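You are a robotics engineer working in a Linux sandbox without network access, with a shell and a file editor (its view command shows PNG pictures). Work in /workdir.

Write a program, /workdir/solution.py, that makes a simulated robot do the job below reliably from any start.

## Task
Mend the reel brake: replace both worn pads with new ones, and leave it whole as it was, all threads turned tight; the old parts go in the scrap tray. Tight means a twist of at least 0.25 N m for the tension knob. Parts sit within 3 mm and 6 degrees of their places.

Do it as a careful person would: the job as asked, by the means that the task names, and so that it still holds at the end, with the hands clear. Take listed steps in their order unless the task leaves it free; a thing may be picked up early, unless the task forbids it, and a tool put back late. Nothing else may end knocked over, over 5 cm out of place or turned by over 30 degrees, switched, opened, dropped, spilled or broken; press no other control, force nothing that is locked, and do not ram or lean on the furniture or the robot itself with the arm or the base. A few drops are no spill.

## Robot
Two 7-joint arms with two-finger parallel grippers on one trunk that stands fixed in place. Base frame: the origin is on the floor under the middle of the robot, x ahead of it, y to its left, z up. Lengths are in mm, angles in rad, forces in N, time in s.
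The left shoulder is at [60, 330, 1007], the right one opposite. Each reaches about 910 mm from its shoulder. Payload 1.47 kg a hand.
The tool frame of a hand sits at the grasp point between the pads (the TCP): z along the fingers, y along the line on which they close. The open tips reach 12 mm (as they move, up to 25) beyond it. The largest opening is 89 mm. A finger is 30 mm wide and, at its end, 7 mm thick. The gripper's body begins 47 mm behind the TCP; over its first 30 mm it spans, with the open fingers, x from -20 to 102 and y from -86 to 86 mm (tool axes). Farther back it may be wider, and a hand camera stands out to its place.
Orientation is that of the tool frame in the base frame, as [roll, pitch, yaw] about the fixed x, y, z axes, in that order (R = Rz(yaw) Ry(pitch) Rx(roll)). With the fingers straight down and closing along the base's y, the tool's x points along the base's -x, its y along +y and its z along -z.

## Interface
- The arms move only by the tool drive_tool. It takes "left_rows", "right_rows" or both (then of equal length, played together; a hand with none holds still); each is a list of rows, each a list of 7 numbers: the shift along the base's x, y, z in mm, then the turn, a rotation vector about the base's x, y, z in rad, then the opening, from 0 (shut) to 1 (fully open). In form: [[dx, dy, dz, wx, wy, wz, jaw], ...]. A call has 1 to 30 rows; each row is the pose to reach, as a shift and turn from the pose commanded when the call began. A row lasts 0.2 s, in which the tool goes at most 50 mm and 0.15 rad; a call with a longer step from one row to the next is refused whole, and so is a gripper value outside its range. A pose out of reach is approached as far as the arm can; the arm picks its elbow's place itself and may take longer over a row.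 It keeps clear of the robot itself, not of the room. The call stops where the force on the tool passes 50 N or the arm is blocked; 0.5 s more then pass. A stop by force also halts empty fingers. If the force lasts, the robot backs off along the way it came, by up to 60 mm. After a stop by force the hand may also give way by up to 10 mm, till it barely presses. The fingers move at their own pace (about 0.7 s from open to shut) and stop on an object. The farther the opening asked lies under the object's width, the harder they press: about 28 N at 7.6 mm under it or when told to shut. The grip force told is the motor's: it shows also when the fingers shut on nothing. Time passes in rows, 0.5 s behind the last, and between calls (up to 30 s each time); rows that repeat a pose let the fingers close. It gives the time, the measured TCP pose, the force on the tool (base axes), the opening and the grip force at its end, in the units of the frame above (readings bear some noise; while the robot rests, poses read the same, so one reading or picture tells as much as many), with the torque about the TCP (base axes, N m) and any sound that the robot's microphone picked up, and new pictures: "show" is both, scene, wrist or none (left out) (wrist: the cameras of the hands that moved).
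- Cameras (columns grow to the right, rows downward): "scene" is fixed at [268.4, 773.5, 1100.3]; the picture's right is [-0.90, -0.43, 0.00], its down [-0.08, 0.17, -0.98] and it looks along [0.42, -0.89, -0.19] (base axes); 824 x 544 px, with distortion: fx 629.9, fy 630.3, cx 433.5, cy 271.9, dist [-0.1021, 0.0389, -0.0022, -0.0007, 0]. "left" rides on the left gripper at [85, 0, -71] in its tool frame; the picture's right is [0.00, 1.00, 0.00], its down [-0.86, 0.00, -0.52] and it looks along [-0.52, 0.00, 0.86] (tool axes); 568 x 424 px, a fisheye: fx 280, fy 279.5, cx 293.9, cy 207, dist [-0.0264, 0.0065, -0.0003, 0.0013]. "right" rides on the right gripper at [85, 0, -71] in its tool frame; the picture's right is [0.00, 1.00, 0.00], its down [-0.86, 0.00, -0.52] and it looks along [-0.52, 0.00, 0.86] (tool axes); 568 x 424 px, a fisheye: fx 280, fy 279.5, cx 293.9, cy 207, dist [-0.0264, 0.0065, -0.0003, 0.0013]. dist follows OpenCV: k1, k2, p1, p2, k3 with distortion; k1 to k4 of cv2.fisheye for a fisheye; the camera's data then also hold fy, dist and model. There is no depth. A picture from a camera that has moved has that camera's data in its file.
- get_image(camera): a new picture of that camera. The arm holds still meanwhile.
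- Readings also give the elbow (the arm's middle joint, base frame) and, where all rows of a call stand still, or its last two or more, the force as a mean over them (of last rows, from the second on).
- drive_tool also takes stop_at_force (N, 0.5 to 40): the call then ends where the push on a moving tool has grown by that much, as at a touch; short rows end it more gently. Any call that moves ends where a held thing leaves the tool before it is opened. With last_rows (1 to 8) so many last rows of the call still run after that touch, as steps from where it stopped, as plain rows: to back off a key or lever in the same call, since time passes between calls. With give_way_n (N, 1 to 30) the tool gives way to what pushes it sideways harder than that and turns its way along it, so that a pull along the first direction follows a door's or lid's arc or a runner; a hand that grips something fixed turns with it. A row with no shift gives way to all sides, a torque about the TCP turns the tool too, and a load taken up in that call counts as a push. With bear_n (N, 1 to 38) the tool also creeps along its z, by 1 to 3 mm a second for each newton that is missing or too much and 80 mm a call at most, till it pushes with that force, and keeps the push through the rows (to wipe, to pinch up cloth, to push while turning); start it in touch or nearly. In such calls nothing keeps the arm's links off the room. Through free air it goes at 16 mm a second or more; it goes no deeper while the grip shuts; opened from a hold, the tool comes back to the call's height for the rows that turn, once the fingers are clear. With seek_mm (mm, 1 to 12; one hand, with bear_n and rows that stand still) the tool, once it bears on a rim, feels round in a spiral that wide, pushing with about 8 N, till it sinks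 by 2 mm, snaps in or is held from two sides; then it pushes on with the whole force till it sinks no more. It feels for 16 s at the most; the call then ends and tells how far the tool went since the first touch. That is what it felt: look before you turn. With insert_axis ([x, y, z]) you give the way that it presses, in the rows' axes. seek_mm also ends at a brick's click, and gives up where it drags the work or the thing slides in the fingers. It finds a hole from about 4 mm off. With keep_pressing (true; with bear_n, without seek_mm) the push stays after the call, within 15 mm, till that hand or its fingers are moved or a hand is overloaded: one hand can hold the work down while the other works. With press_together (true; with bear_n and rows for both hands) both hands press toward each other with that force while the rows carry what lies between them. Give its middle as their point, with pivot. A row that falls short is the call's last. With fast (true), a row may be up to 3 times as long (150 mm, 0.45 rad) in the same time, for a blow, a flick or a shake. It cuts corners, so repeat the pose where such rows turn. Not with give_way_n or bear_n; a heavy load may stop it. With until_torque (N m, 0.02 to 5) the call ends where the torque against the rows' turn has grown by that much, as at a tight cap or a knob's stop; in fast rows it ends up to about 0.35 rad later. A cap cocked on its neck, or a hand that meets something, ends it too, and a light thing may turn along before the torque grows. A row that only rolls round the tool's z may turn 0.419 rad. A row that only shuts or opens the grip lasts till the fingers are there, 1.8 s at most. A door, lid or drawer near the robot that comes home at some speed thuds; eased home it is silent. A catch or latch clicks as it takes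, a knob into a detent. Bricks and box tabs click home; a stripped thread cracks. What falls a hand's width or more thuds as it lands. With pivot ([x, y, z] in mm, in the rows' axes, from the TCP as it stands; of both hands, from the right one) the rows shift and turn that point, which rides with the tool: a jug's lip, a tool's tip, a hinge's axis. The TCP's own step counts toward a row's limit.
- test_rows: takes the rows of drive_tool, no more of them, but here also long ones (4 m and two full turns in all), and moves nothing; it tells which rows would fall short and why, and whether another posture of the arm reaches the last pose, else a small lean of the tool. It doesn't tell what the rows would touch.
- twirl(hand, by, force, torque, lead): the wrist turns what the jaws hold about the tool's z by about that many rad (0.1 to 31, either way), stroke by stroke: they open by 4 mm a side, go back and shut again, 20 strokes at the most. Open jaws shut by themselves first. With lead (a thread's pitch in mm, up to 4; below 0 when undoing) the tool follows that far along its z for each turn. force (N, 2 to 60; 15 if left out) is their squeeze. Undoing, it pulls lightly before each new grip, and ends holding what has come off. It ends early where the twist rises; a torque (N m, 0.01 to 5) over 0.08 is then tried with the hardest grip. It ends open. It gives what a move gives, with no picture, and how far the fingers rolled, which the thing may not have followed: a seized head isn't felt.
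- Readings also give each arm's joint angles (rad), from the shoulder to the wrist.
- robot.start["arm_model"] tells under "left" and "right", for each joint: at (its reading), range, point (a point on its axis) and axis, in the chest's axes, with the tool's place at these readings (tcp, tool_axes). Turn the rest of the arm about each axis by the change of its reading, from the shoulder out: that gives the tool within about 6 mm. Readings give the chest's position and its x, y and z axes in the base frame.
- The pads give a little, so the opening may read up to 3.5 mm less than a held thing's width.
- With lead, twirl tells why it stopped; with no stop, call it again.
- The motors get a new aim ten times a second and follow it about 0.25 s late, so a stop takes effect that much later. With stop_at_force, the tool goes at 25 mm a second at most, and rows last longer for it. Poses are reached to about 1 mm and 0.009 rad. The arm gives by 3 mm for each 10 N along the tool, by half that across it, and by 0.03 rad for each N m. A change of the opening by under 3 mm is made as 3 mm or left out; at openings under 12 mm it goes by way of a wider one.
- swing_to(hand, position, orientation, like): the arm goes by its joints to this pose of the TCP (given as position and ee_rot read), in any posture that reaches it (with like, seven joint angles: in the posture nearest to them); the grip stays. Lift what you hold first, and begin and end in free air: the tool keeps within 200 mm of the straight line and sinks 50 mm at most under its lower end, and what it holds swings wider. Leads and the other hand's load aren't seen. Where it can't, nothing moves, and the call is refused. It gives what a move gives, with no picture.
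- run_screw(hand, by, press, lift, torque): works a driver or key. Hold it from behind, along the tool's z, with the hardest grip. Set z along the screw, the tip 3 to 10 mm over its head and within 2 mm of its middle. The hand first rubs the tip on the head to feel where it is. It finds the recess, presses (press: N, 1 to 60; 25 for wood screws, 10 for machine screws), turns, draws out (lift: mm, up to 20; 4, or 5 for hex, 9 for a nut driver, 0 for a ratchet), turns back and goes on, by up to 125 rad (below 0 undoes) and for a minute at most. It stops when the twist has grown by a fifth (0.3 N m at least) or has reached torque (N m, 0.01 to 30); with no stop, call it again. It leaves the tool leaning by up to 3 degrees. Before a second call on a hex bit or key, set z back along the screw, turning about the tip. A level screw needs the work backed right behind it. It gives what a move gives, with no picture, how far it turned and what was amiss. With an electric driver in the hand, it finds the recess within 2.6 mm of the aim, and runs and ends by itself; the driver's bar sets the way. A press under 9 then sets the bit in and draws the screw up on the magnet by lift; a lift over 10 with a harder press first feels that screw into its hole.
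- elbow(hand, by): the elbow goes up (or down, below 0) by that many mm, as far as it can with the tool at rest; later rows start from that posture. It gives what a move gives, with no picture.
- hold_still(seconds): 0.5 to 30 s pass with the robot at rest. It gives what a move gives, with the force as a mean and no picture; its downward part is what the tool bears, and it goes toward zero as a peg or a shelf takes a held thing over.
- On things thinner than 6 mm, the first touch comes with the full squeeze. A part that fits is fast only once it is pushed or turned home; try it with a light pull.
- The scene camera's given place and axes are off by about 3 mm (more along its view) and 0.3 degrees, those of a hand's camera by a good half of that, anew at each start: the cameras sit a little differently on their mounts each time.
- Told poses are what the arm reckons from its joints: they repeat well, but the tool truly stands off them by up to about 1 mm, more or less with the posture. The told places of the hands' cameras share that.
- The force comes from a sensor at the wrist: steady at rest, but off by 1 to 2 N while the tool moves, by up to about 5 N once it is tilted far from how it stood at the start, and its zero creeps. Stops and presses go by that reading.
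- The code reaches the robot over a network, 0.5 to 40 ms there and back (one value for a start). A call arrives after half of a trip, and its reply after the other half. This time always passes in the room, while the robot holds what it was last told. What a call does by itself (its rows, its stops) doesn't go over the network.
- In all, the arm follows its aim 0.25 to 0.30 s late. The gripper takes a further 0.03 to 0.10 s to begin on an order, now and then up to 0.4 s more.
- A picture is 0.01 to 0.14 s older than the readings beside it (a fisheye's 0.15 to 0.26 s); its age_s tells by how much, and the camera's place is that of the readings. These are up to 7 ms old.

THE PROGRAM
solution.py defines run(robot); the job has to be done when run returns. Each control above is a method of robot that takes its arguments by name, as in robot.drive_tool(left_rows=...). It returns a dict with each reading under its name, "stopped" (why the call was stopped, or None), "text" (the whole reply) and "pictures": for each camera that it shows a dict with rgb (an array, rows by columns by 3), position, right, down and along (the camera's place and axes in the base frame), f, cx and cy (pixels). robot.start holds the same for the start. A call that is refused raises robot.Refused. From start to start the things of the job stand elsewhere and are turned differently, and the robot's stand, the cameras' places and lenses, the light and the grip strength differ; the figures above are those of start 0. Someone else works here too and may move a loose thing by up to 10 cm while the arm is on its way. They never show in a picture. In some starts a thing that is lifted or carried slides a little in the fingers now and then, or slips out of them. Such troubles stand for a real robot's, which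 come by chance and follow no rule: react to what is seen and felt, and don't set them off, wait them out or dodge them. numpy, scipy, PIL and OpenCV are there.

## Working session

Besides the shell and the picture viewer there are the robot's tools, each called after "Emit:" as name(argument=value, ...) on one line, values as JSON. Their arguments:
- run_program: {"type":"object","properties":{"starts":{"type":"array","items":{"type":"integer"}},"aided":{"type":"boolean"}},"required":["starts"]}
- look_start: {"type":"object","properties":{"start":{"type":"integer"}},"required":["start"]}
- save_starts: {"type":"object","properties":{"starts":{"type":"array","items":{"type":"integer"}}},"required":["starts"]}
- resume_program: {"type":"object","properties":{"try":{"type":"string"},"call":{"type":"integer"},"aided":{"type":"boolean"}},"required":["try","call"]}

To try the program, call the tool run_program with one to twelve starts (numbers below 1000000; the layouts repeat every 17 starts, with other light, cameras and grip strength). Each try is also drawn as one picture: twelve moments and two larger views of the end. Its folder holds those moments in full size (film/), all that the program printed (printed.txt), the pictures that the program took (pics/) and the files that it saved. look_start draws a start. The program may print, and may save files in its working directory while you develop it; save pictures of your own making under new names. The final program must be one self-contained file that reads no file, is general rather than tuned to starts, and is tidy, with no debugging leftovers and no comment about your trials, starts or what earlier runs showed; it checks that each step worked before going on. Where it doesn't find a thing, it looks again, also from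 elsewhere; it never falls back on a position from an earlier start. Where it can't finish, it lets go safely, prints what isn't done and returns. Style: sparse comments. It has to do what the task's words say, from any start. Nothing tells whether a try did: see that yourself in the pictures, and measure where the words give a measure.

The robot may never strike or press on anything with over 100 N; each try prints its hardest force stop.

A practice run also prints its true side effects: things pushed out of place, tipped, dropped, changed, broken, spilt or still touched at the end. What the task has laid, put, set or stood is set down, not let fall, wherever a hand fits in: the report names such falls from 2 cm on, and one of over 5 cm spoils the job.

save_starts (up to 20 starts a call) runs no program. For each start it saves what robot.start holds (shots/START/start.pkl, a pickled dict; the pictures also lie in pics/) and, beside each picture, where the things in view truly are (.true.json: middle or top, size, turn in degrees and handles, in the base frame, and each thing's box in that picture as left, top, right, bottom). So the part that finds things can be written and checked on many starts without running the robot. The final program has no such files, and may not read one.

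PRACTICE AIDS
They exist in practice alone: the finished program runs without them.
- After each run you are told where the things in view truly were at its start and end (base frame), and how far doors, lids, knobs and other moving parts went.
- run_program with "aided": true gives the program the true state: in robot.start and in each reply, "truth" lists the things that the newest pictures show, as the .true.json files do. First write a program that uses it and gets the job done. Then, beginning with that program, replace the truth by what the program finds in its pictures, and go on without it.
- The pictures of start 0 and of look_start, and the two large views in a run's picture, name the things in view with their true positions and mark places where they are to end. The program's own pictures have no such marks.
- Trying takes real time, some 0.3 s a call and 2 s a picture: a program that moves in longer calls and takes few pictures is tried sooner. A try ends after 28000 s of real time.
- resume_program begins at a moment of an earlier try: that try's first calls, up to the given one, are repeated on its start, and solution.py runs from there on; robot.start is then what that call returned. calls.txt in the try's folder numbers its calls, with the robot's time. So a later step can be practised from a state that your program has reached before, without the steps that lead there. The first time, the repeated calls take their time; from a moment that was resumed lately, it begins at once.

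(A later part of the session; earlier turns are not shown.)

```bash
cd /workdir; cat > solution.py <<'E'
def run(robot):
    r = robot.start
    print([l for l in r['text'].split('\n') if ':' not in l or 'hand' in l], r['left_position'], r['right_position'], r['stopped'])
    r = robot.drive_tool(left_rows=[[0, -20 * i, 4 * i, 0, 0, 0, 1] for i in range(1, 9)], stop_at_force=5)
    print([l for l in r['text'].split('\n') if ':' not in l or 'hand' in l], r['left_position'], r['stopped'])
    r = robot.drive_tool(left_rows=[[0, 0, 0, 0, 0, 0, 1]])
    print([l for l in r['text'].split('\n') if ':' not in l or 'hand' in l], r['left_position'], r['stopped'])
E
```

```text
(no output)
```

Emit:
resume_program(try="025_start3004", call=59, aided=true)

```text
start 3004: the program ran to its end; ended at 69 s after 2 calls; force stops 0; side effects: none; picture: runs/033_start3004/film.png
truly, at the start (base frame, mm): brake pad middle [464.0, 253.0, 755.0], turned -73.0 degrees; brake disc middle [630.0, 80.0, 811.0], turned -90.0 degrees; brake pad middle [554.0, 281.0, 755.0], turned -73.0 degrees; pressure plate middle [630.0, 80.0, 829.0], turned -90.0 degrees; coil spring middle [630.0, 80.0, 850.0], turned -90.0 degrees; spring collar middle [630.0, 80.0, 870.0], turned -90.0 degrees; tension knob middle [630.0, 80.0, 886.0], turned -90.0 degrees; worn pad middle [630.0, 80.0, 801.0], turned -90.0 degrees; worn pad middle [630.0, 80.0, 821.0], turned -90.0 degrees; scrap tray top [651.0, -262.0, 744.0], turned -86.0 degrees; pad rest middle [509.0, 267.0, 746.0], turned -73.0 degrees
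truly, at the end (base frame, mm): brake pad middle [464.0, 253.0, 755.0], turned -73.0 degrees; brake disc middle [630.0, 80.0, 811.0], turned -90.0 degrees; brake pad middle [554.0, 281.0, 755.0], turned -73.0 degrees; pressure plate middle [630.0, 80.0, 829.0], turned -90.0 degrees; coil spring middle [630.0, 80.0, 850.0], turned -90.0 degrees; spring collar middle [630.0, 80.0, 870.0], turned -90.0 degrees; tension knob middle [630.0, 80.0, 886.0], turned -90.0 degrees; worn pad middle [630.0, 80.0, 801.0], turned -90.0 degrees; worn pad middle [630.0, 80.0, 821.0], turned -90.0 degrees; scrap tray top [651.0, -262.0, 744.0], turned -86.0 degrees; pad rest middle [509.0, 267.0, 746.0], turned -73.0 degrees; reel brake leaflet middle [870.0, 20.0, 873.0], turned -91.0 degrees; scrap tray middle [651.0, -262.0, 755.0], turned -86.0 degrees
[] [588.4, 127.1, 935.7] [625.4, 34.6, 939.4] None
["stopped in row 2 (left hand): the force on the tool changed by as much as was asked (hand on the other arm); the commanded pose now lies on the row's line, as far along as the tool got"] [588.0, 112.0, 939.7] stopped in row 2 (left hand): the force on the tool changed by as much as was asked (hand on the other arm); the commanded pose now lies on the row's line, as far along as the tool got
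[] [588.0, 112.3, 939.4] None
```

```bash
cd /workdir; cat > solution.py <<'E'
def run(robot):
    r = robot.start
    print([l for l in r['text'].split('\n') if ':' not in l or 'hand' in l], r['left_position'], r['right_position'], r['stopped'])
E
```

```text
(no output)
```

Emit:
resume_program(try="025_start3004", call=61, aided=true)

```text
start 3004: the program ran to its end; ended at 72 s after 0 calls; force stops 0; side effects: none; picture: runs/034_start3004/film.png
truly, at the start (base frame, mm): brake pad middle [464.0, 253.0, 755.0], turned -73.0 degrees; brake disc middle [630.0, 80.0, 811.0], turned -90.0 degrees; brake pad middle [554.0, 281.0, 755.0], turned -73.0 degrees; pressure plate middle [630.0, 80.0, 829.0], turned -90.0 degrees; coil spring middle [630.0, 80.0, 850.0], turned -90.0 degrees; spring collar middle [630.0, 80.0, 870.0], turned -90.0 degrees; tension knob middle [630.0, 80.0, 886.0], turned -90.0 degrees; worn pad middle [630.0, 80.0, 801.0], turned -90.0 degrees; worn pad middle [630.0, 80.0, 821.0], turned -90.0 degrees; scrap tray top [651.0, -262.0, 744.0], turned -86.0 degrees; pad rest middle [509.0, 267.0, 746.0], turned -73.0 degrees
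truly, at the end (base frame, mm): brake pad middle [464.0, 253.0, 755.0], turned -73.0 degrees; brake disc middle [630.0, 80.0, 811.0], turned -90.0 degrees; brake pad middle [554.0, 281.0, 755.0], turned -73.0 degrees; pressure plate middle [630.0, 80.0, 829.0], turned -90.0 degrees; coil spring middle [630.0, 80.0, 850.0], turned -90.0 degrees; spring collar middle [630.0, 80.0, 870.0], turned -90.0 degrees; tension knob middle [630.0, 80.0, 886.0], turned -90.0 degrees; worn pad middle [630.0, 80.0, 801.0], turned -90.0 degrees; worn pad middle [630.0, 80.0, 821.0], turned -90.0 degrees; scrap tray top [651.0, -262.0, 744.0], turned -86.0 degrees; reel brake leaflet middle [870.0, 20.0, 873.0], turned -91.0 degrees; pad rest middle [509.0, 267.0, 746.0], turned -73.0 degrees; scrap tray middle [651.0, -262.0, 755.0], turned -86.0 degrees
['left hand out of reach, approached as far as the arm can: row 1 (row 1: the arm would meet the other arm; short by 1.0 mm and 0.122 rad)'] [607.7, 132.2, 945.0] [636.5, 13.6, 927.3] None
```

Emit:
resume_program(try="025_start3004", call=64, aided=true)

```text
start 3004: the program ran to its end; ended at 77 s after 0 calls; force stops 1, the hardest at 89 N; side effects: none; picture: runs/035_start3004/film.png
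truly, at the start (base frame, mm): brake pad middle [464.0, 253.0, 755.0], turned -73.0 degrees; brake disc middle [630.0, 80.0, 811.0], turned -90.0 degrees; brake pad middle [554.0, 281.0, 755.0], turned -73.0 degrees; pressure plate middle [630.0, 80.0, 829.0], turned -90.0 degrees; coil spring middle [630.0, 80.0, 850.0], turned -90.0 degrees; spring collar middle [630.0, 80.0, 870.0], turned -90.0 degrees; tension knob middle [630.0, 80.0, 886.0], turned -90.0 degrees; worn pad middle [630.0, 80.0, 801.0], turned -90.0 degrees; worn pad middle [630.0, 80.0, 821.0], turned -90.0 degrees; scrap tray top [651.0, -262.0, 744.0], turned -86.0 degrees; pad rest middle [509.0, 267.0, 746.0], turned -73.0 degrees
truly, at the end (base frame, mm): brake pad middle [464.0, 253.0, 755.0], turned -73.0 degrees; brake disc middle [630.0, 80.0, 811.0], turned -90.0 degrees; brake pad middle [554.0, 281.0, 755.0], turned -73.0 degrees; pressure plate middle [630.0, 80.0, 829.0], turned -90.0 degrees; coil spring middle [630.0, 80.0, 850.0], turned -90.0 degrees; spring collar middle [630.0, 80.0, 870.0], turned -90.0 degrees; tension knob middle [630.0, 80.0, 886.0], turned -86.0 degrees; worn pad middle [630.0, 80.0, 801.0], turned -90.0 degrees; worn pad middle [630.0, 80.0, 821.0], turned -90.0 degrees; scrap tray top [651.0, -262.0, 744.0], turned -86.0 degrees; pad rest middle [509.0, 267.0, 746.0], turned -73.0 degrees; reel brake leaflet middle [870.0, 20.0, 873.0], turned -91.0 degrees; scrap tray middle [651.0, -262.0, 755.0], turned -86.0 degrees
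['stopped in row 12 (right hand): the force on the tool passed its limit at 89 N (the readings are from after the stop) (hand on the other arm); the commanded pose is now the measured one'] [608.0, 125.6, 934.2] [605.4, 26.4, 854.9] stopped in row 12 (right hand): the force on the tool passed its limit at 89 N (the readings are from after the stop) (hand on the other arm); the commanded pose is now the measured one
```

```bash
cd /workdir; ls; cat mk.sh; wc -l src/*.py solution.py; cat src/b_job.py
```

```text
__pycache__
dev
mk.sh
pics
runs
shots
solution.py
src
start0
#!/bin/bash
# usage: mk.sh [harness files...]
cd /workdir/src; cat a_vision.py b_job.py "$@" > ../solution.py; cat a_vision.py b_job.py > ../dev/full.py; python -m py_compile ../solution.py
  463 src/a_vision.py
  772 src/b_job.py
   34 src/h_bind.py
    7 src/h_drag.py
   16 src/h_drop.py
   35 src/h_elbow.py
   92 src/h_log.py
    6 src/h_survey.py
    3 src/h_verbose.py
    3 solution.py
 1431 total


# ---------------------------------------------------------------- parts and grips

class Part:
    """`place` is spindle, near spindle (maybe on it), hand, bench, tray, loose (anywhere else) or lost."""

    def __init__(self, kind, centre, place):
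        self.kind, self.pose, self.place = kind, np.r_[centre, 0, 0, 0], place
        self.misses, self.sag = 0, 0

    def level(self):
        return not self.pose[3:5].any()

    def shape(self):
        return drum(self.kind.width / 2 + 3 * (self.kind is KNOB), -self.kind.height / 2, self.kind.height / 2)

    def solid(self):
        return part_turn(self.pose).apply(self.shape()) + self.pose[:3]


def make_grip(kind, tilt, bite, ahead=2, lean=0.0, exact=False):
    """The grip with the fingers' lowest corner `bite` under the part's centre and `ahead` short of it."""
    side = np.sign(tilt)
    centre = [15 * side, 0, finger_tip(kind.width)] + attitude([0, tilt]).inv().apply([ahead * side, 0, bite])
    return Grip(centre, tilt + lean, exact)


def spindle_grip(kind, raised):
    overhang = raised and kind in (WORN_PAD, NEW_PAD)
    return make_grip(kind, 0 if kind is KNOB else TILT, kind.height / 2 + (1.6 if overhang else -1.9), exact=True)


def tool_pose(centre, grip, yaw, tilt):
    return np.r_[centre[:3] - attitude([yaw, tilt]).apply(grip.centre), yaw, tilt]


def rescue_grips(part, arm):
    """Ways to take a part that leans, is overturned or is hemmed in, graded by how gently it can be set down."""
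    kind, axis = part.kind, part_turn(part.pose).apply(UP)
    lean, toward = np.hypot(*part.pose[3:5]), np.arctan2(axis[1], axis[0])
    if np.sin(lean) < 0.01:
        sides = [(arm.grip_yaw(part, skew), -lean) for skew in ALL_SKEWS]
        deepest = kind.height / 2 - 1.9
    else:
        leans = [np.arccos(axis[2]) - flip for flip in ([0] if kind is KNOB else [0, np.pi])]
        middle = arm.skewed(part.pose, np.pi)
        sides = [(nearest(toward + np.pi * (way < 0), middle, 2 * np.pi), way * angle)
                 for way, angle in product((1, -1), leans)]
        deepest = min(part.pose[2] - BENCH - 1.9, 13)
    closed, grades = hand(kind.width), [[], [], [], []]
    bites = [deepest, *(bite for bite in (8, 4, 2) if bite < deepest)]
    for bite, tilt, ahead, (yaw, lean) in product(bites, (0, 0.3, -0.3, TILT, -TILT, -0.98), (10, 2, -5), sides):
        grip = make_grip(kind, tilt, bite, ahead, lean)
        cover = bite - max(ahead * np.tan(abs(tilt)), -ahead / np.tan(abs(tilt) + 1e-9) * (tilt != 0))
        final = np.clip(grip.level, *TILT_LIMITS)
        askew = abs(grip.level - final)
        fall = -attitude([0, final]).apply(closed - grip.centre)[:, 2].min() - kind.height / 2
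        # An overturned knob is laid on its side first.
        if cover > -0.5 and fall < 15 and askew < (1.55 if kind is KNOB else 0.4):
            grades[np.digitize(fall + 15 * askew, (2, 8, 16))].append((tool_pose(part.pose, grip, yaw, tilt), grip))
    return grades


# ---------------------------------------------------------------- one arm

class Arm:
    """`pose` is the wanted (x, y, z, yaw, tilt), its yaw unwrapped; `aim` is what the robot has as commanded."""

    def __init__(self, robot, side):
        self.robot, self.side = robot, side
        self.sign = 1 if side == 'left' else -1
        self.shoulder = np.array([60.0, 330.0 * self.sign, 1007.0])
        self.home = np.array([505.0, 25.0 + 345.0 * self.sign, 1040.0])
        self.mount, self.spindle = np.zeros(6), None
        self.jaw, self.load, self.grip = FULL_OPENING, None, None
        self.read(robot.start)
        self.adopt(self.skewed(self.position, np.pi - self.joints[6]))
        self.views = [self.view(robot.start)]

    def read(self, reply):
        self.position = np.array(reply[self.side + '_position'])
        self.turn = Rot.from_euler('xyz', reply[self.side + '_ee_rot'])
        self.twist = reply[self.side + '_moment'][2]
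        self.opening = reply[self.side + '_opening']
        self.joints, self.elbow = np.array(reply[self.side + '_joint angles']), reply[self.side + '_elbow']

    def adopt(self, yaw):
        """Go on from the measured pose, with its yaw unwrapped near this one."""
        x, y, z = self.turn.apply([-1, 0, 0])
        self.pose = np.r_[self.position, nearest(np.arctan2(y, x), yaw, 2 * np.pi), np.arcsin(z)]
        self.aim = self.position, self.turn

    def skewed(self, point, skew):
        x, y = point[:2] - self.shoulder[:2]
        return np.arctan2(y, x) - self.sign * skew

    def grip_yaw(self, part, skew):
        if part.kind is not KNOB:
            return self.skewed(part.pose, skew)
        x, y, _ = part_turn(part.pose).apply([1, 0, 0])
        return nearest(np.arctan2(y, x), self.skewed(part.pose, skew + LOBE / 2), LOBE)

    def carried(self):
        if not self.load:
            return []
        return [attitude([0, self.grip.level]).inv().apply(self.load.shape()) + self.grip.centre]

    def body(self, opening=None):
        return np.concatenate([hand(opening or self.opening), *self.carried()])

    def holds(self):
        return -3.6 < self.opening - self.load.kind.width < (8 if self.load.kind is KNOB else 1.6)

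    def view(self, reply):
        solids = [self.turn.apply(solid) + self.position for solid in fingers(self.opening) + self.carried()]
        return View(reply['pictures'][self.side], self.mount).hide(solids)

    def look(self):
        self.rest()
        return self.view(self.robot.get_image(camera=self.side))

    def rows(self, poses):
        turns = (attitude(poses[:, 3:]) * self.aim[1].inv()).as_rotvec()
        for before, turn in zip(turns, turns[1:]):
            if np.linalg.norm(turn - before) > np.pi:
                turn -= 2 * np.pi * unit(turn)
        rows = np.c_[poses[:, :3] - self.aim[0], turns, np.full(len(poses), self.jaw / FULL_OPENING)]
        return {self.side + '_rows': rows.tolist()}

    def reaches(self, path):
        picks = np.unique(np.linspace(0, len(path) - 1, 24).astype(int))
        beyond = path[-2:] + np.r_[REACH_MARGIN * unit(path[-1, :2] - self.shoulder[:2]), 0, 0, 0]
        return 'short' not in self.robot.test_rows(**self.rows(np.r_[path[picks], beyond]))['text']

    def play(self, poses, **limits):
        """Drive through the poses; True if one of the limits ended the move."""
        reply = self.robot.drive_tool(**self.rows(poses), **limits)
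        self.read(reply)
        short = 'out of reach' in reply['text']
        stopped = 'the arm falls short' if short else reply['stopped'] or ''
        if stopped:
            line = spaced([self.pose, *poses], 0.1, 0.004)
            turned = (attitude(line[:, 3:]) * self.turn.inv()).magnitude()
            poses = line[[np.argmin(np.hypot(np.linalg.norm(line[:, :3] - self.position, axis=1), 60 * turned))]]
        self.pose = poses[-1].copy()
        self.aim = self.pose[:3].copy(), attitude(self.pose[3:])
        if 'measured' in stopped:
            self.aim = self.position, self.turn
        if short or 'measured' in stopped and 'asked' not in stopped:
            self.adopt(self.pose[3])
        if short or 'blocked' in stopped:
            self.tuck()
        if self.load and not self.holds():
            raise Mishap('it slipped out of the fingers')
        if stopped and 'asked' not in stopped:
            raise Mishap(stopped)
        return bool(stopped)

    def follow(self, path, turn=0.13, **limits):
        poses = spaced([self.pose, *path], 30 if self.load else 45, turn)
        turned = np.abs(poses[-1, 3:] - self.pose[3:]).sum()
        calls = max(len(poses) / 30, turned / 2.2 if turn < 0.15 else 0)
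        return any(self.play(rows, **limits) for rows in np.array_split(poses, int(np.ceil(calls))))

    def shift(self, z=0.0, yaw=0.0, **options):
        return self.follow([self.pose + [0, 0, z, yaw, 0]], **options)

    def rest(self):
        self.read(self.robot.hold_still(seconds=0.5))

    def settle(self):
        if np.linalg.norm(self.position - self.pose[:3]) > 2:
            self.rest()
        if np.linalg.norm(self.position - self.pose[:3]) > 0.8:
            self.aim = self.position, self.turn
            self.shift()
        if np.linalg.norm(self.position - self.pose[:3]) > 5:
            raise Mishap('the hand does not get there')

    def tuck(self):
        """With the tool at rest, bend an overstretched elbow, or swing the right one back from the wall."""
        if self.joints[3] < STRAIGHT_ELBOW:
            like = self.joints + np.eye(7)[3]
        elif self.side == 'right' and abs(self.joints[2]) > 0.15 and self.elbow[1] < self.shoulder[1] + 70:
            like = self.joints + 1.3 * self.joints[2] * np.array([1, 0, -1, 0, 0, 0, 0])
        else:
            return
        with suppress(self.robot.Refused):
            self.read(self.robot.swing_to(hand=self.side, position=self.aim[0].tolist(), like=like.tolist(),
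                                          orientation=self.aim[1].as_euler('xyz').tolist()))

    def open(self, width):
        self.load, self.jaw = None, min(width, FULL_OPENING)
        self.shift()

    def shut(self, part, grip):
        self.jaw = 0
        self.shift()
        self.load, self.grip, part.place, part.sag = part, grip, 'hand', 0
        if not self.holds():
            self.load, part.place = None, 'lost'
            raise Mishap('the fingers did not shut on it')


# ---------------------------------------------------------------- the job

class Job:
    def __init__(self, robot):
        self.robot = robot
        self.left, self.right = self.arms = Arm(robot, 'left'), Arm(robot, 'right')
        self.arm = self.left
        self.parts, self.fixtures, self.tray = [], [], None
        self.inland, self.backdrop = None, np.full(GRID.shape[:2], BENCH, np.float32)
        self.wall, self.attempt = -np.inf, 0
        self.to_do = ['find the brake, the new pads and the tray']

    # What stands where

    def others(self, part):
        return [other for other in self.parts if other is not part and other.place not in ('hand', 'lost')]

    def column(self):
        shapes = drum(24, BENCH, FLANGE), drum(8, FLANGE, SPINDLE_TOP)
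        return [shape + [*self.arm.spindle, 0] for shape in shapes]

    def tray_solids(self):
        x, y, _ = TRAY.half
        walls = box((x - 7, -y, 0), (x, y, TRAY.height)), box((-x, y - 7, 0), (x, y, TRAY.height))
        floor = box((-x, -y, 0), (x, y, TRAY_FLOOR - BENCH))
        return [on_bench(solid * [side, side, 1], self.tray) for solid in (floor, *walls) for side in (1, -1)]

    def solids(self, skip=None):
        if not self.parts:
            return []
        return self.fixtures + self.column() + self.tray_solids() + [part.solid() for part in self.others(skip)]

    def relief(self, margin, skip=None):
        """The height of everything on the bench, widened by the margin."""
        heights = np.full_like(self.backdrop, BENCH)
        for solid in sorted(self.solids(skip), key=lambda solid: solid[:, 2].max()):
            stamp(heights, solid, solid[:, 2].max())
        return cv2.dilate(np.maximum(heights, self.backdrop), disc(margin))

    def seat(self, part):
        """Where the part's centre lies once it is dropped over the spindle."""
        under = sum(other.kind.height for other in self.parts if other.place == 'spindle' and other is not part)
        return np.r_[self.arm.spindle, FLANGE + under + part.kind.height / 2 + THREAD * (part.kind is KNOB)]

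    def over_tray(self, part, margin):
        offset = Rot.from_rotvec(-UP * self.tray[2]).apply([*(part.pose[:2] - self.tray[:2]), 0])
        return (abs(offset) < np.subtract(TRAY.half, margin))[:2].all()

    def place_of(self, part):
        if self.over_tray(part, 24) and part.pose[2] < BENCH + TRAY.height - 8:
            return 'tray'
        standing = part.level() and part.pose[2] < TRAY_FLOOR + part.kind.height / 2 + 1
        return 'bench' if standing and apart(part.pose, self.arm.spindle) > 90 else 'loose'

    # Getting about

    def route(self, goal):
        """A path from straight over the hand to straight over the goal, no higher than it has to be."""
        start, body, load = self.arm.pose, self.arm.body(), self.arm.load
        corners = [start, goal]
        if abs(goal[3] - start[3]) > 1.6:
            corners[1:1] = [np.r_[(start + share * (goal - start))[:3], end[3], 0]
                            for share, end in ((0.25, start), (0.75, goal))]
        path = np.r_[[start], spaced(corners, 20, 0.125)]
        ceiling = np.maximum(self.relief(24), BENCH + 30) + (max(20, load.kind.height) if load else 12)
        need = np.array([max(pose[2] - clearance(ceiling, pose, body), min(start[2], goal[2])) for pose in path])
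        need[[0, -1]] = np.maximum(need[[0, -1]], [start[2], goal[2]])
        steps = np.diff(path[:, [0, 1, 3, 4]], axis=0, prepend=path[:1, [0, 1, 3, 4]]) * [1, 1, 60, 60]
        along = np.linalg.norm(steps, axis=1).cumsum()
        path[:, 2] = (need - 1.5 * abs(along[:, None] - along)).max(1)
        path[-1, 2] = need[-1]
        return path

    def rise(self):
        """Lift the hand clear; False if something holds it back."""
        return not all(self.arm.follow(self.route(self.arm.pose)[:1], stop_at_force=14) for _ in range(3))

    def travel(self, goal):
        path = self.route(goal)
        if path[0, 2] > self.arm.pose[2] + 1:
            self.arm.follow(path[:1])
        for leg in np.array_split(path[1:], 1 + len(path) // (30 if self.arm is self.left else 9)):
            self.arm.tuck()
            self.arm.follow(leg)

    def in_reach(self, goal):
        path, body = np.r_[self.route(goal), [goal]], self.arm.body()
        rightmost = min(attitude(pose[3:]).apply(body)[:, 1].min() + pose[1] for pose in path[len(path) // 2:])
        return rightmost > self.wall and self.arm.reaches(path)

    def choose(self, options):
        """The first (pose, grip) that the arm can get to, or None."""
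        return next((option for option in islice(options, 30) if self.in_reach(option[0])), None)

    def roomy(self, options, body, part):
        """The options in which the body touches nothing but the part, those with most room first."""
        options = list(options)
        for margin in (12, 6, 2):
            relief = self.relief(margin, part)
            clear = [clearance(relief, pose, body) > -0.5 for pose, _ in options]
            yield from (option for option, free in zip(options, clear) if free)
            options = [option for option, free in zip(options, clear) if not free]
< truncated lines 332-458 >
... 1.0), (first, over, 2.5), (first, over, 4.5),
                    (first, first.home, 1.0), (second, second.home, 1.0), (second, over, 1.0))
        unchecked = (self.inland > 15) & (cv2.dilate(self.backdrop, disc(8)) == BENCH)
        for arm, point, skew in stations:
            self.use(arm)
            yaw = arm.skewed(point, skew)
            pose = np.r_[point - 30 * heading(yaw), yaw, 0]
            if not self.in_reach(pose):
                continue
            self.travel(pose)
            score = leads(arm.look().hide(self.cover(part)), part.kind) * unchecked - apart(GRID, last) / 4000
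            for place in islice(peaks(score, 0.2, 50), 2 if point is last else 3):
                if self.inspect(part, place):
                    return
                unchecked &= apart(GRID, place) > 28
        part.place, part.pose = 'near spindle', np.r_[self.seat(part), 0, 0, 0]
        raise Mishap('it is nowhere to be seen')

    # Taking and putting

    def close_on(self, part, pose, grip):
        self.travel(pose)
        self.arm.settle()
        self.arm.follow([pose], stop_at_force=6)
        self.arm.rest()
        if self.arm.position[2] > pose[2] + 2.4:
            raise Mishap('something is in the way of the fingers')
        self.arm.settle()
        self.arm.shut(part, grip)

    def find_grip(self, part):
        """A pose and a grip for the part, with the arm that has them put to use; or None."""
        kind, body = part.kind, hand(part.kind.width + SPARE)
        usual = spindle_grip(kind, part.pose[2] > REST_TOP and apart(part.pose, self.arm.spindle) > 95)
        for arm in self.arms_for(part, part.pose):
            self.use(arm)
            arm.open(kind.width + SPARE)
            plain = [(tool_pose(part.pose, usual, arm.grip_yaw(part, skew), usual.level), usual)
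                     for skew in self.skews() if part.level()]
            for options in (plain, *rescue_grips(part, arm)):
                chosen = self.choose(self.roomy(options, body, part))
                if chosen:
                    return chosen
        return None

    def drag(self, part):
        """Draw a part into the open with the shut fingertips on its middle."""
        self.use(self.arms_for(part, part.pose)[0])
        arm, top = self.arm, part.pose[:3] + UP * part.kind.height / 2
        room = np.minimum(distances(self.relief(0, part) <= BENCH), self.inland)
        room = -apart(GRID, self.tray) if self.over_tray(part, 0) else room
        spot = next(peaks(room - 3 * abs(apart(GRID, top) - 45), -np.inf, 0))
        tips = [make_grip(part.kind._replace(width=0), tilt, 0, 0) for tilt in (TILT, 0.3, -TILT, 0)]
        options = [(tool_pose(top, tip, arm.skewed(top, skew), tip.level), tip) for tip in tips for skew in ALL_SKEWS]
        arm.open(0)
        chosen = self.choose(self.roomy(options, hand(0), part))
        if chosen:
            self.travel(chosen[0])
            arm.settle()
            arm.follow([chosen[0]], stop_at_force=3)
            arm.play(np.linspace(arm.pose, arm.pose + np.r_[spot - top[:2], 0, 0, 0], 30), bear_n=5)
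            arm.pose[:3], arm.aim = arm.position, (arm.position, arm.turn)
            part.pose[:2] = spot
            self.rise()
            arm.settle()

    def pick_up(self, part):
        chosen = self.find_grip(part) if part.misses < 2 else None
        if not chosen:
            part.place, part.misses = 'lost', 0
            self.drag(part)
            raise Mishap('the fingers cannot get at it')
        pose, grip = chosen
        if part.level():
            self.travel(pose + [0, 0, 85, 0, 0])
            if self.confirm(part) > 8:
                raise Mishap('it has been moved')
            yaw = nearest(part.pose[5], pose[3], LOBE) if part.kind is KNOB else pose[3]
            pose = tool_pose(part.pose, grip, yaw, pose[4])
        try:
            self.close_on(part, pose, grip)
        except Mishap:
            part.place, part.misses = 'lost', part.misses + 1
            raise
        part.misses = 0

    def spindle_pose(self, centre, grip):
        options = ((tool_pose(centre, grip, self.arm.skewed(centre, skew), grip.level), grip) for skew in self.skews())
        chosen = self.choose(options)
        if not chosen:
            raise Mishap('the spindle is out of reach')
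        return chosen[0]

    def take_off(self, part):
        self.use(self.arms_for(part, self.arm.spindle)[0])
        arm, grip = self.arm, spindle_grip(part.kind, True)
        if part.kind is KNOB:
            self.unscrew(part, grip)
        else:
            arm.open(part.kind.width + SPARE)
            self.close_on(part, self.spindle_pose(self.seat(part), grip), grip)
        if not self.rise():
            raise Mishap('it sticks on the spindle')

    def set_down(self, part, spots, tilts, floor, gap):
        arm, width = self.arm, part.kind.width
        closed, options = arm.body(), []
        for spot, tilt, skew in product(spots, np.clip(tilts, *TILT_LIMITS), self.skews()):
            pose = tool_pose(np.r_[spot[:2], 0], arm.grip, arm.skewed(spot, skew), tilt)
            pose[2] = floor - attitude(pose[3:]).apply(closed)[:, 2].min()
            options.append((pose, spot))
        chosen = self.choose(self.roomy(options, arm.body(width + gap), part))
        if not chosen:
            raise Mishap('there is no room to set it down')
        pose, spot = chosen
        self.travel(pose)
        arm.follow([pose - [0, 0, 8, 0, 0]], stop_at_force=3.5)
        # An early touch that repeats at another spot is the part hanging low in the fingers.
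        before, part.sag = part.sag, arm.pose[2] - pose[2]
        if part.sag > 17 and not -3 < part.sag - before < 12:
            self.fixtures.append(drum(width / 2, BENCH, floor + 17) + [*spot[:2], 0])
            raise Mishap('something is in the way where it should go')
        arm.open(width + gap)
        part.pose = np.r_[spot[:2], floor + part.kind.height / 2, 0, 0, arm.pose[3]]
        part.place = 'loose'
        arm.shift(85)
        self.confirm(part)

    def park(self, part):
        arm = self.arm
        room, reach = distances(self.relief(0) <= BENCH), apart(GRID, arm.shoulder)
        cost = apart(GRID, arm.spindle) + 4 * np.maximum(100 - room, 0) + 7 * np.maximum(170 - self.inland, 0)
        for point in [arm.spindle] + [other.pose for other in self.parts if other.place == 'loose']:
            cost += 4 * np.maximum(165 - apart(GRID, point), 0)
        own_side = arm.sign * (GRID[..., 1] - arm.spindle[1]) > -30
        allowed = own_side & (room > 45) & (self.inland > 70) & (reach > 380) & (reach < 680)
        spots = list(islice(peaks(np.where(allowed, -cost, -np.inf), -np.inf, 50), 8))
        self.set_down(part, spots, [arm.grip.level], BENCH, 12)
        part.place = self.place_of(part)

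    def scrap(self, part):
        spots = on_bench([(x, y, 0) for x, y in product((-34, 34, -38, 38, -30, 30), (0, -10, 10))], self.tray)
        self.set_down(part, spots, self.arm.grip.level - np.array([0.23, 0, 0.4]), TRAY_FLOOR, 7)

    def thread(self, pose, depth):
        """Get the held part over the spindle's tip, feeling round for the way if it lands on it."""
        arm = self.arm
        for offset in (np.zeros(3), np.zeros(3), *(2.4 * heading(np.arange(6) * 2 * np.pi * 5 / 6))):
            arm.follow([np.r_[pose[:2] + offset[:2], arm.pose[2:]]], stop_at_force=8)
            arm.settle()
            arm.shift(pose[2] + depth - 9 - arm.pose[2], stop_at_force=5)
            if arm.pose[2] < pose[2] + depth - 6:
                return True
            arm.shift(3)
        return False

    def lower(self, pose):
        """Slide the part down the spindle, on which it may rub; True if it lands at the right height."""
        arm = self.arm
        for _ in range(4):
            if arm.pose[2] < pose[2] + 7 or not arm.shift(pose[2] + 6 - arm.pose[2], stop_at_force=10):
                return arm.shift(pose[2] - 7 - arm.pose[2], stop_at_force=5)
        return False

    def put_on(self, part):
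        arm, seat = self.arm, self.seat(part)
        if part.kind is KNOB:
            pose = tool_pose(seat, arm.grip, arm.skewed(seat, np.pi) + STROKE / 2, 0)
        else:
            pose = self.spindle_pose(seat, arm.grip)
        self.travel(pose)
        arm.settle()
        if not (self.thread(pose, SPINDLE_TOP - seat[2] + part.kind.height / 2) and self.lower(pose)):
            arm.grip = arm.grip._replace(exact=False)
            raise Mishap('it does not go down on its seat')
        part.place, part.pose = 'near spindle', np.r_[seat, 0, 0, 0]
        if part.kind is KNOB:
            self.screw_down(part)
        else:
            arm.open(part.kind.width + SPARE)
        part.place = 'spindle'
        self.rise()

    # The knob

    def measure_knob(self, part, yaw):
        """Set the knob's height and spin from two views on the spindle; the hand ends over it near this yaw."""
        arm, views = self.arm, []
        for angle in (arm.skewed(arm.spindle, np.pi), yaw):
            self.travel(np.r_[arm.spindle, SPINDLE_TOP + 48, angle, 0])
            views.append(arm.look())
        fits = [fit_part(views, KNOB, np.r_[arm.spindle, KNOB_HOME + rise, 0, 0, 0], [1, 1, 4, 0.02, 0.02])
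                for rise in (0, THREAD / 2, THREAD)]
        pose, quality = max(fits, key=lambda result: result[1])
        if quality < GOOD_FIT:
            part.place = 'lost'
            raise Mishap('it is not on the spindle')
        part.pose = np.r_[arm.spindle, pose[2], 0, 0, pose[5]]

    def new_hold(self, part, yaw):
        arm, grip = self.arm, self.arm.grip
        arm.open(KNOB.width + 22)
        part.place = 'near spindle'
        arm.follow([np.r_[arm.spindle, arm.pose[2:]]])
        arm.shift(yaw=nearest(arm.pose[3], yaw, LOBE) - arm.pose[3], turn=0.4)
        arm.settle()
        arm.shut(part, grip)

    def unscrew(self, part, grip):
        arm, lead = self.arm, PITCH * STROKE / (2 * np.pi)
        start = arm.skewed(arm.spindle, np.pi) - STROKE / 2
        arm.open(KNOB.width + 22)
        self.measure_knob(part, start)
        self.close_on(part, tool_pose(part.pose, grip, nearest(part.pose[5], start, LOBE), 0), grip)
        arm.shift(yaw=0.15, turn=0.05)
        for _ in range(16):
            arm.shift(lead, start + STROKE - arm.pose[3], turn=0.4)
            part.pose[2] += lead
            held = arm.pose.copy()
            if part.pose[2] > KNOB_HOME + THREAD - 2.5:
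                if not arm.shift(7, stop_at_force=6):
                    return
                arm.follow([held])
            self.new_hold(part, start)
        raise Mishap('it does not come off')

    def screw_down(self, part):
        arm, lead = self.arm, PITCH * STROKE / (2 * np.pi)
        start = arm.pose[3]
        for _ in range(16):
            if arm.shift(-lead, -STROKE, turn=0.3, until_torque=TIGHT) and self.twist_tight():
                break
            self.new_hold(part, start)
        else:
            raise Mishap('it does not come tight')
        arm.open(KNOB.width + 22)
        part.place = 'near spindle'
        self.measure_knob(part, arm.skewed(arm.spindle, 1.0))
        if abs(part.pose[2] - KNOB_HOME) > 3:
            part.place = 'near spindle'
            raise Mishap('it jams before it is down')

    def twist_tight(self):
        for _ in range(10):
            self.arm.shift(yaw=-0.015)
            self.arm.rest()
            if self.arm.twist > TIGHT:
                return True
        return False

    # The whole

    def recover(self, part):
        """Get the hand clear, with the part if it is still held and comes along."""
        arm = self.arm
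        if arm.load and arm.holds() and self.rise():
            part.place = 'hand'
            return
        if arm.load:
            part.place, part.pose = 'lost', np.r_[arm.position + arm.turn.apply(arm.grip.centre), 0, 0, 0]
            if apart(part.pose, arm.spindle) < 12:
                part.place, part.pose[:3] = 'near spindle', self.seat(part)
        arm.open(max(arm.opening, part.kind.width + SPARE))
        self.rise()

    def advance(self, part, goal):
        if part.place == 'hand' and goal == 'tray' and self.arm is self.right:
            self.find_tray()
        if part.place == 'lost':
            self.search(part)
        if part.place == 'near spindle' or part.place == 'spindle' != goal:
            self.take_off(part)
        elif part.place not in (goal, 'hand'):
            self.pick_up(part)
        if part.place == 'hand':
            if goal == 'spindle' and self.arm.grip.exact:
                self.put_on(part)
            elif goal == 'tray' and self.arm is self.right:
                self.scrap(part)
            else:
                self.park(part)
        if goal == 'tray':
            self.find_tray()
            part.place = self.place_of(part)

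    def bring(self, part, goal):
        trouble = None
        for self.attempt in range(ATTEMPTS):
            try:
                if trouble:
                    self.recover(part)
                trouble = None
                self.advance(part, goal)
                if part.place == goal:
                    return
            except (Mishap, self.robot.Refused) as error:
                trouble = error
        raise Mishap(trouble or 'it does not stay there')

    def mend(self):
        for arm in self.arms:
            arm.shift()
            arm.shift(yaw=arm.skewed(arm.home, 1.0) - arm.pose[3], turn=0.4)
        for _ in range(2):
            with suppress(Mishap, self.robot.Refused):
                self.survey()
                break
        else:
            self.survey()
        stack, fresh = self.parts[:len(STACK)], self.parts[len(STACK):]
        steps = [(part, 'tray' if part.kind is WORN_PAD else 'bench') for part in reversed(stack)]
        steps += [(fresh.pop() if part.kind is WORN_PAD else part, 'spindle') for part in stack]
        self.to_do = [f'{part.kind.name} to the {goal}' for part, goal in steps]
        for part, goal in steps:
            self.bring(part, goal)
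            self.to_do.pop(0)

    def withdraw(self):
        """Set down what is still held and take the hand away."""
        arm, part = self.arm, self.arm.load
        for step in (self.recover, self.park, self.recover):
            with suppress(Mishap, self.robot.Refused):
                if arm.load:
                    step(part)
        if arm.load:
            arm.shift(BENCH - arm.pose[2], stop_at_force=4)
        if arm.load or arm.jaw == 0:
            arm.open(FULL_OPENING - SPARE)
        self.go_home()


def run(robot):
    job = Job(robot)
    for stage in (job.mend, job.withdraw):
        try:
            stage()
        except (Mishap, robot.Refused) as error:
            print('Stopped:', error)
    print('Not done: ' + '; '.join(job.to_do) if job.to_do else 'The brake is mended.')
```

```bash
cd /workdir; sed -n 328,462p src/b_job.py
```

```text
        views = []
        for skew, tilt in STANCES:
            yaw = self.arm.skewed(point, skew)
            pose = np.r_[point - 100 * tilt * heading(yaw), yaw, tilt]
            if len(views) < count and self.in_reach(pose):
                self.travel(pose)
                views.append(self.arm.look())
        return views

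    # Finding things

    def survey(self):
        for skew in (1.0, 2.0, 3.0):
            for self.arm in self.arms:
                self.go_home(skew)
                self.arm.views.append(self.arm.look())
            views = self.left.views + self.right.views
            base, self.tray, pads = find_brake(views), find_slab(views, TRAY), find_pads(views)
            if base is not None and self.tray is not None and len(pads) == 2:
                break
        else:
            raise Mishap('not all of them are to be seen')
        self.lay_out(base, pads)
        near, far = sorted(self.arms, key=lambda arm: apart(arm.shoulder, base))
        for arm in (far, near):
            base = self.measure_brake(arm, base)
        if len(far.views) < len(near.views):
            far.spindle = near.spindle
        self.lay_out(base, pads)
        tray = find_slab(self.right.views, TRAY)
        self.tray = self.tray if tray is None else tray

    def measure_brake(self, arm, guess):
        self.use(arm)
        for _ in range(2):
            views = self.circle(np.r_[guess[:2], SPINDLE_TOP + 38], 4)
            mount, base, quality = calibrate(views, guess) if views else (None, guess, 0)
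            if quality > 0.55:
                arm.mount, arm.spindle, arm.views = mount, base[:2], arm.views + views
                for view in arm.views:
                    view.remount(mount)
                return base
            guess = base
        raise Mishap('the brake could not be measured')

    def lay_out(self, base, pads):
        for arm in self.arms:
            arm.spindle = base[:2] if arm.spindle is None else arm.spindle
        tops = FLANGE + np.cumsum([kind.height for kind in STACK])
        self.parts = [Part(kind, [*base[:2], top - kind.height / 2], 'spindle') for kind, top in zip(STACK, tops)]
        self.parts += [Part(NEW_PAD, pad, 'loose') for pad in pads]
        rest = np.concatenate([drum(24, BENCH, REST_TOP) + [*pad[:2], 0] for pad in pads])
        bolts = [drum(7, 0, BASE.height + 5) + [x, y, 0] for x, y in product((-47, 47), repeat=2)]
        plate = box(np.negative(BASE.half), np.add(BASE.half, UP * BASE.height))
        self.fixtures = [rest] + [on_bench(solid, base) for solid in (plate, *bolts)]
        self.inland, self.backdrop = map_bench(self.left.views + self.right.views, self.solids())
        self.wall = GRID[self.inland > 0][:, 1].min() + 15  # a wall runs along the bench's right end

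    def find_tray(self):
        self.use(self.right)
        views = []
        for skew in (1.0, 2.0, 3.0):
            self.go_home(skew)
            views.append(self.arm.look().hide(self.column()))
            tray = find_slab(views, TRAY)
            if tray is not None:
                self.tray = tray
                return
        raise Mishap('the tray is not to be seen')

    def cover(self, part):
        """What could be mistaken for the part."""
        alike = next(group for group in ALIKE if part.kind.colour in group)
        others = [other.solid() for other in self.others(part) if other.kind.colour in alike]
        return self.column() + others + (self.tray_solids() if TRAY.colour in alike else [])

    def confirm(self, part):
        """Look for the part, standing level, at or near its place; gives how far off it is."""
        view, doubt = self.arm.look(), [5, 5, 0.3, 1e-3, 1e-3]
        pose, quality = fit_part([view], part.kind, part.pose, doubt)
        if quality < 0.6:
            score = likeness([view.hide(self.cover(part))], part.kind, part.pose[2])
            for place in islice(peaks(score * (apart(GRID, part.pose) < 130), 0.2, 0), 1):
                other = fit_part([view], part.kind, np.r_[place, part.pose[2:]], doubt)
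                pose, quality = max((pose, quality), other, key=lambda result: result[1])
        if quality < GOOD_FIT + 0.13 * (part.kind is KNOB):
            part.place = 'lost'
            raise Mishap('it is not where it was')
        moved = apart(pose, part.pose)
        part.pose[[0, 1, 5]] = pose[[0, 1, 5]]
        return moved

    def inspect(self, part, place):
        """Look closely at a place; True if the part is there."""
        self.use(self.arms_for(part, place)[0])
        views = [view.hide(self.cover(part)) for view in self.circle(np.r_[place, BENCH + 110], 3)]
        pose = find_pose(views, part.kind, place) if views else None
        if pose is None or self.backdrop[tuple(cells(pose))] > BENCH + 20:
            return False
        part.pose = pose
        part.place = self.place_of(part)
        return True

    def search(self, part):
        first, second = self.arms_for(part, part.pose)
        last, over = np.r_[part.pose[:2], 960], np.r_[first.spindle, 980]
        stations = ((first, last, 1.0), (first, over, 2.5), (first, over, 4.5),
                    (first, first.home, 1.0), (second, second.home, 1.0), (second, over, 1.0))
        unchecked = (self.inland > 15) & (cv2.dilate(self.backdrop, disc(8)) == BENCH)
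        for arm, point, skew in stations:
            self.use(arm)
            yaw = arm.skewed(point, skew)
            pose = np.r_[point - 30 * heading(yaw), yaw, 0]
            if not self.in_reach(pose):
                continue
            self.travel(pose)
            score = leads(arm.look().hide(self.cover(part)), part.kind) * unchecked - apart(GRID, last) / 4000
            for place in islice(peaks(score, 0.2, 50), 2 if point is last else 3):
                if self.inspect(part, place):
                    return
                unchecked &= apart(GRID, place) > 28
        part.place, part.pose = 'near spindle', np.r_[self.seat(part), 0, 0, 0]
        raise Mishap('it is nowhere to be seen')

    # Taking and putting

    def close_on(self, part, pose, grip):
        self.travel(pose)
        self.arm.settle()
        self.arm.follow([pose], stop_at_force=6)
        self.arm.rest()
        if self.arm.position[2] > pose[2] + 2.4:
            raise Mishap('something is in the way of the fingers')
        self.arm.settle()
        self.arm.shut(part, grip)
```

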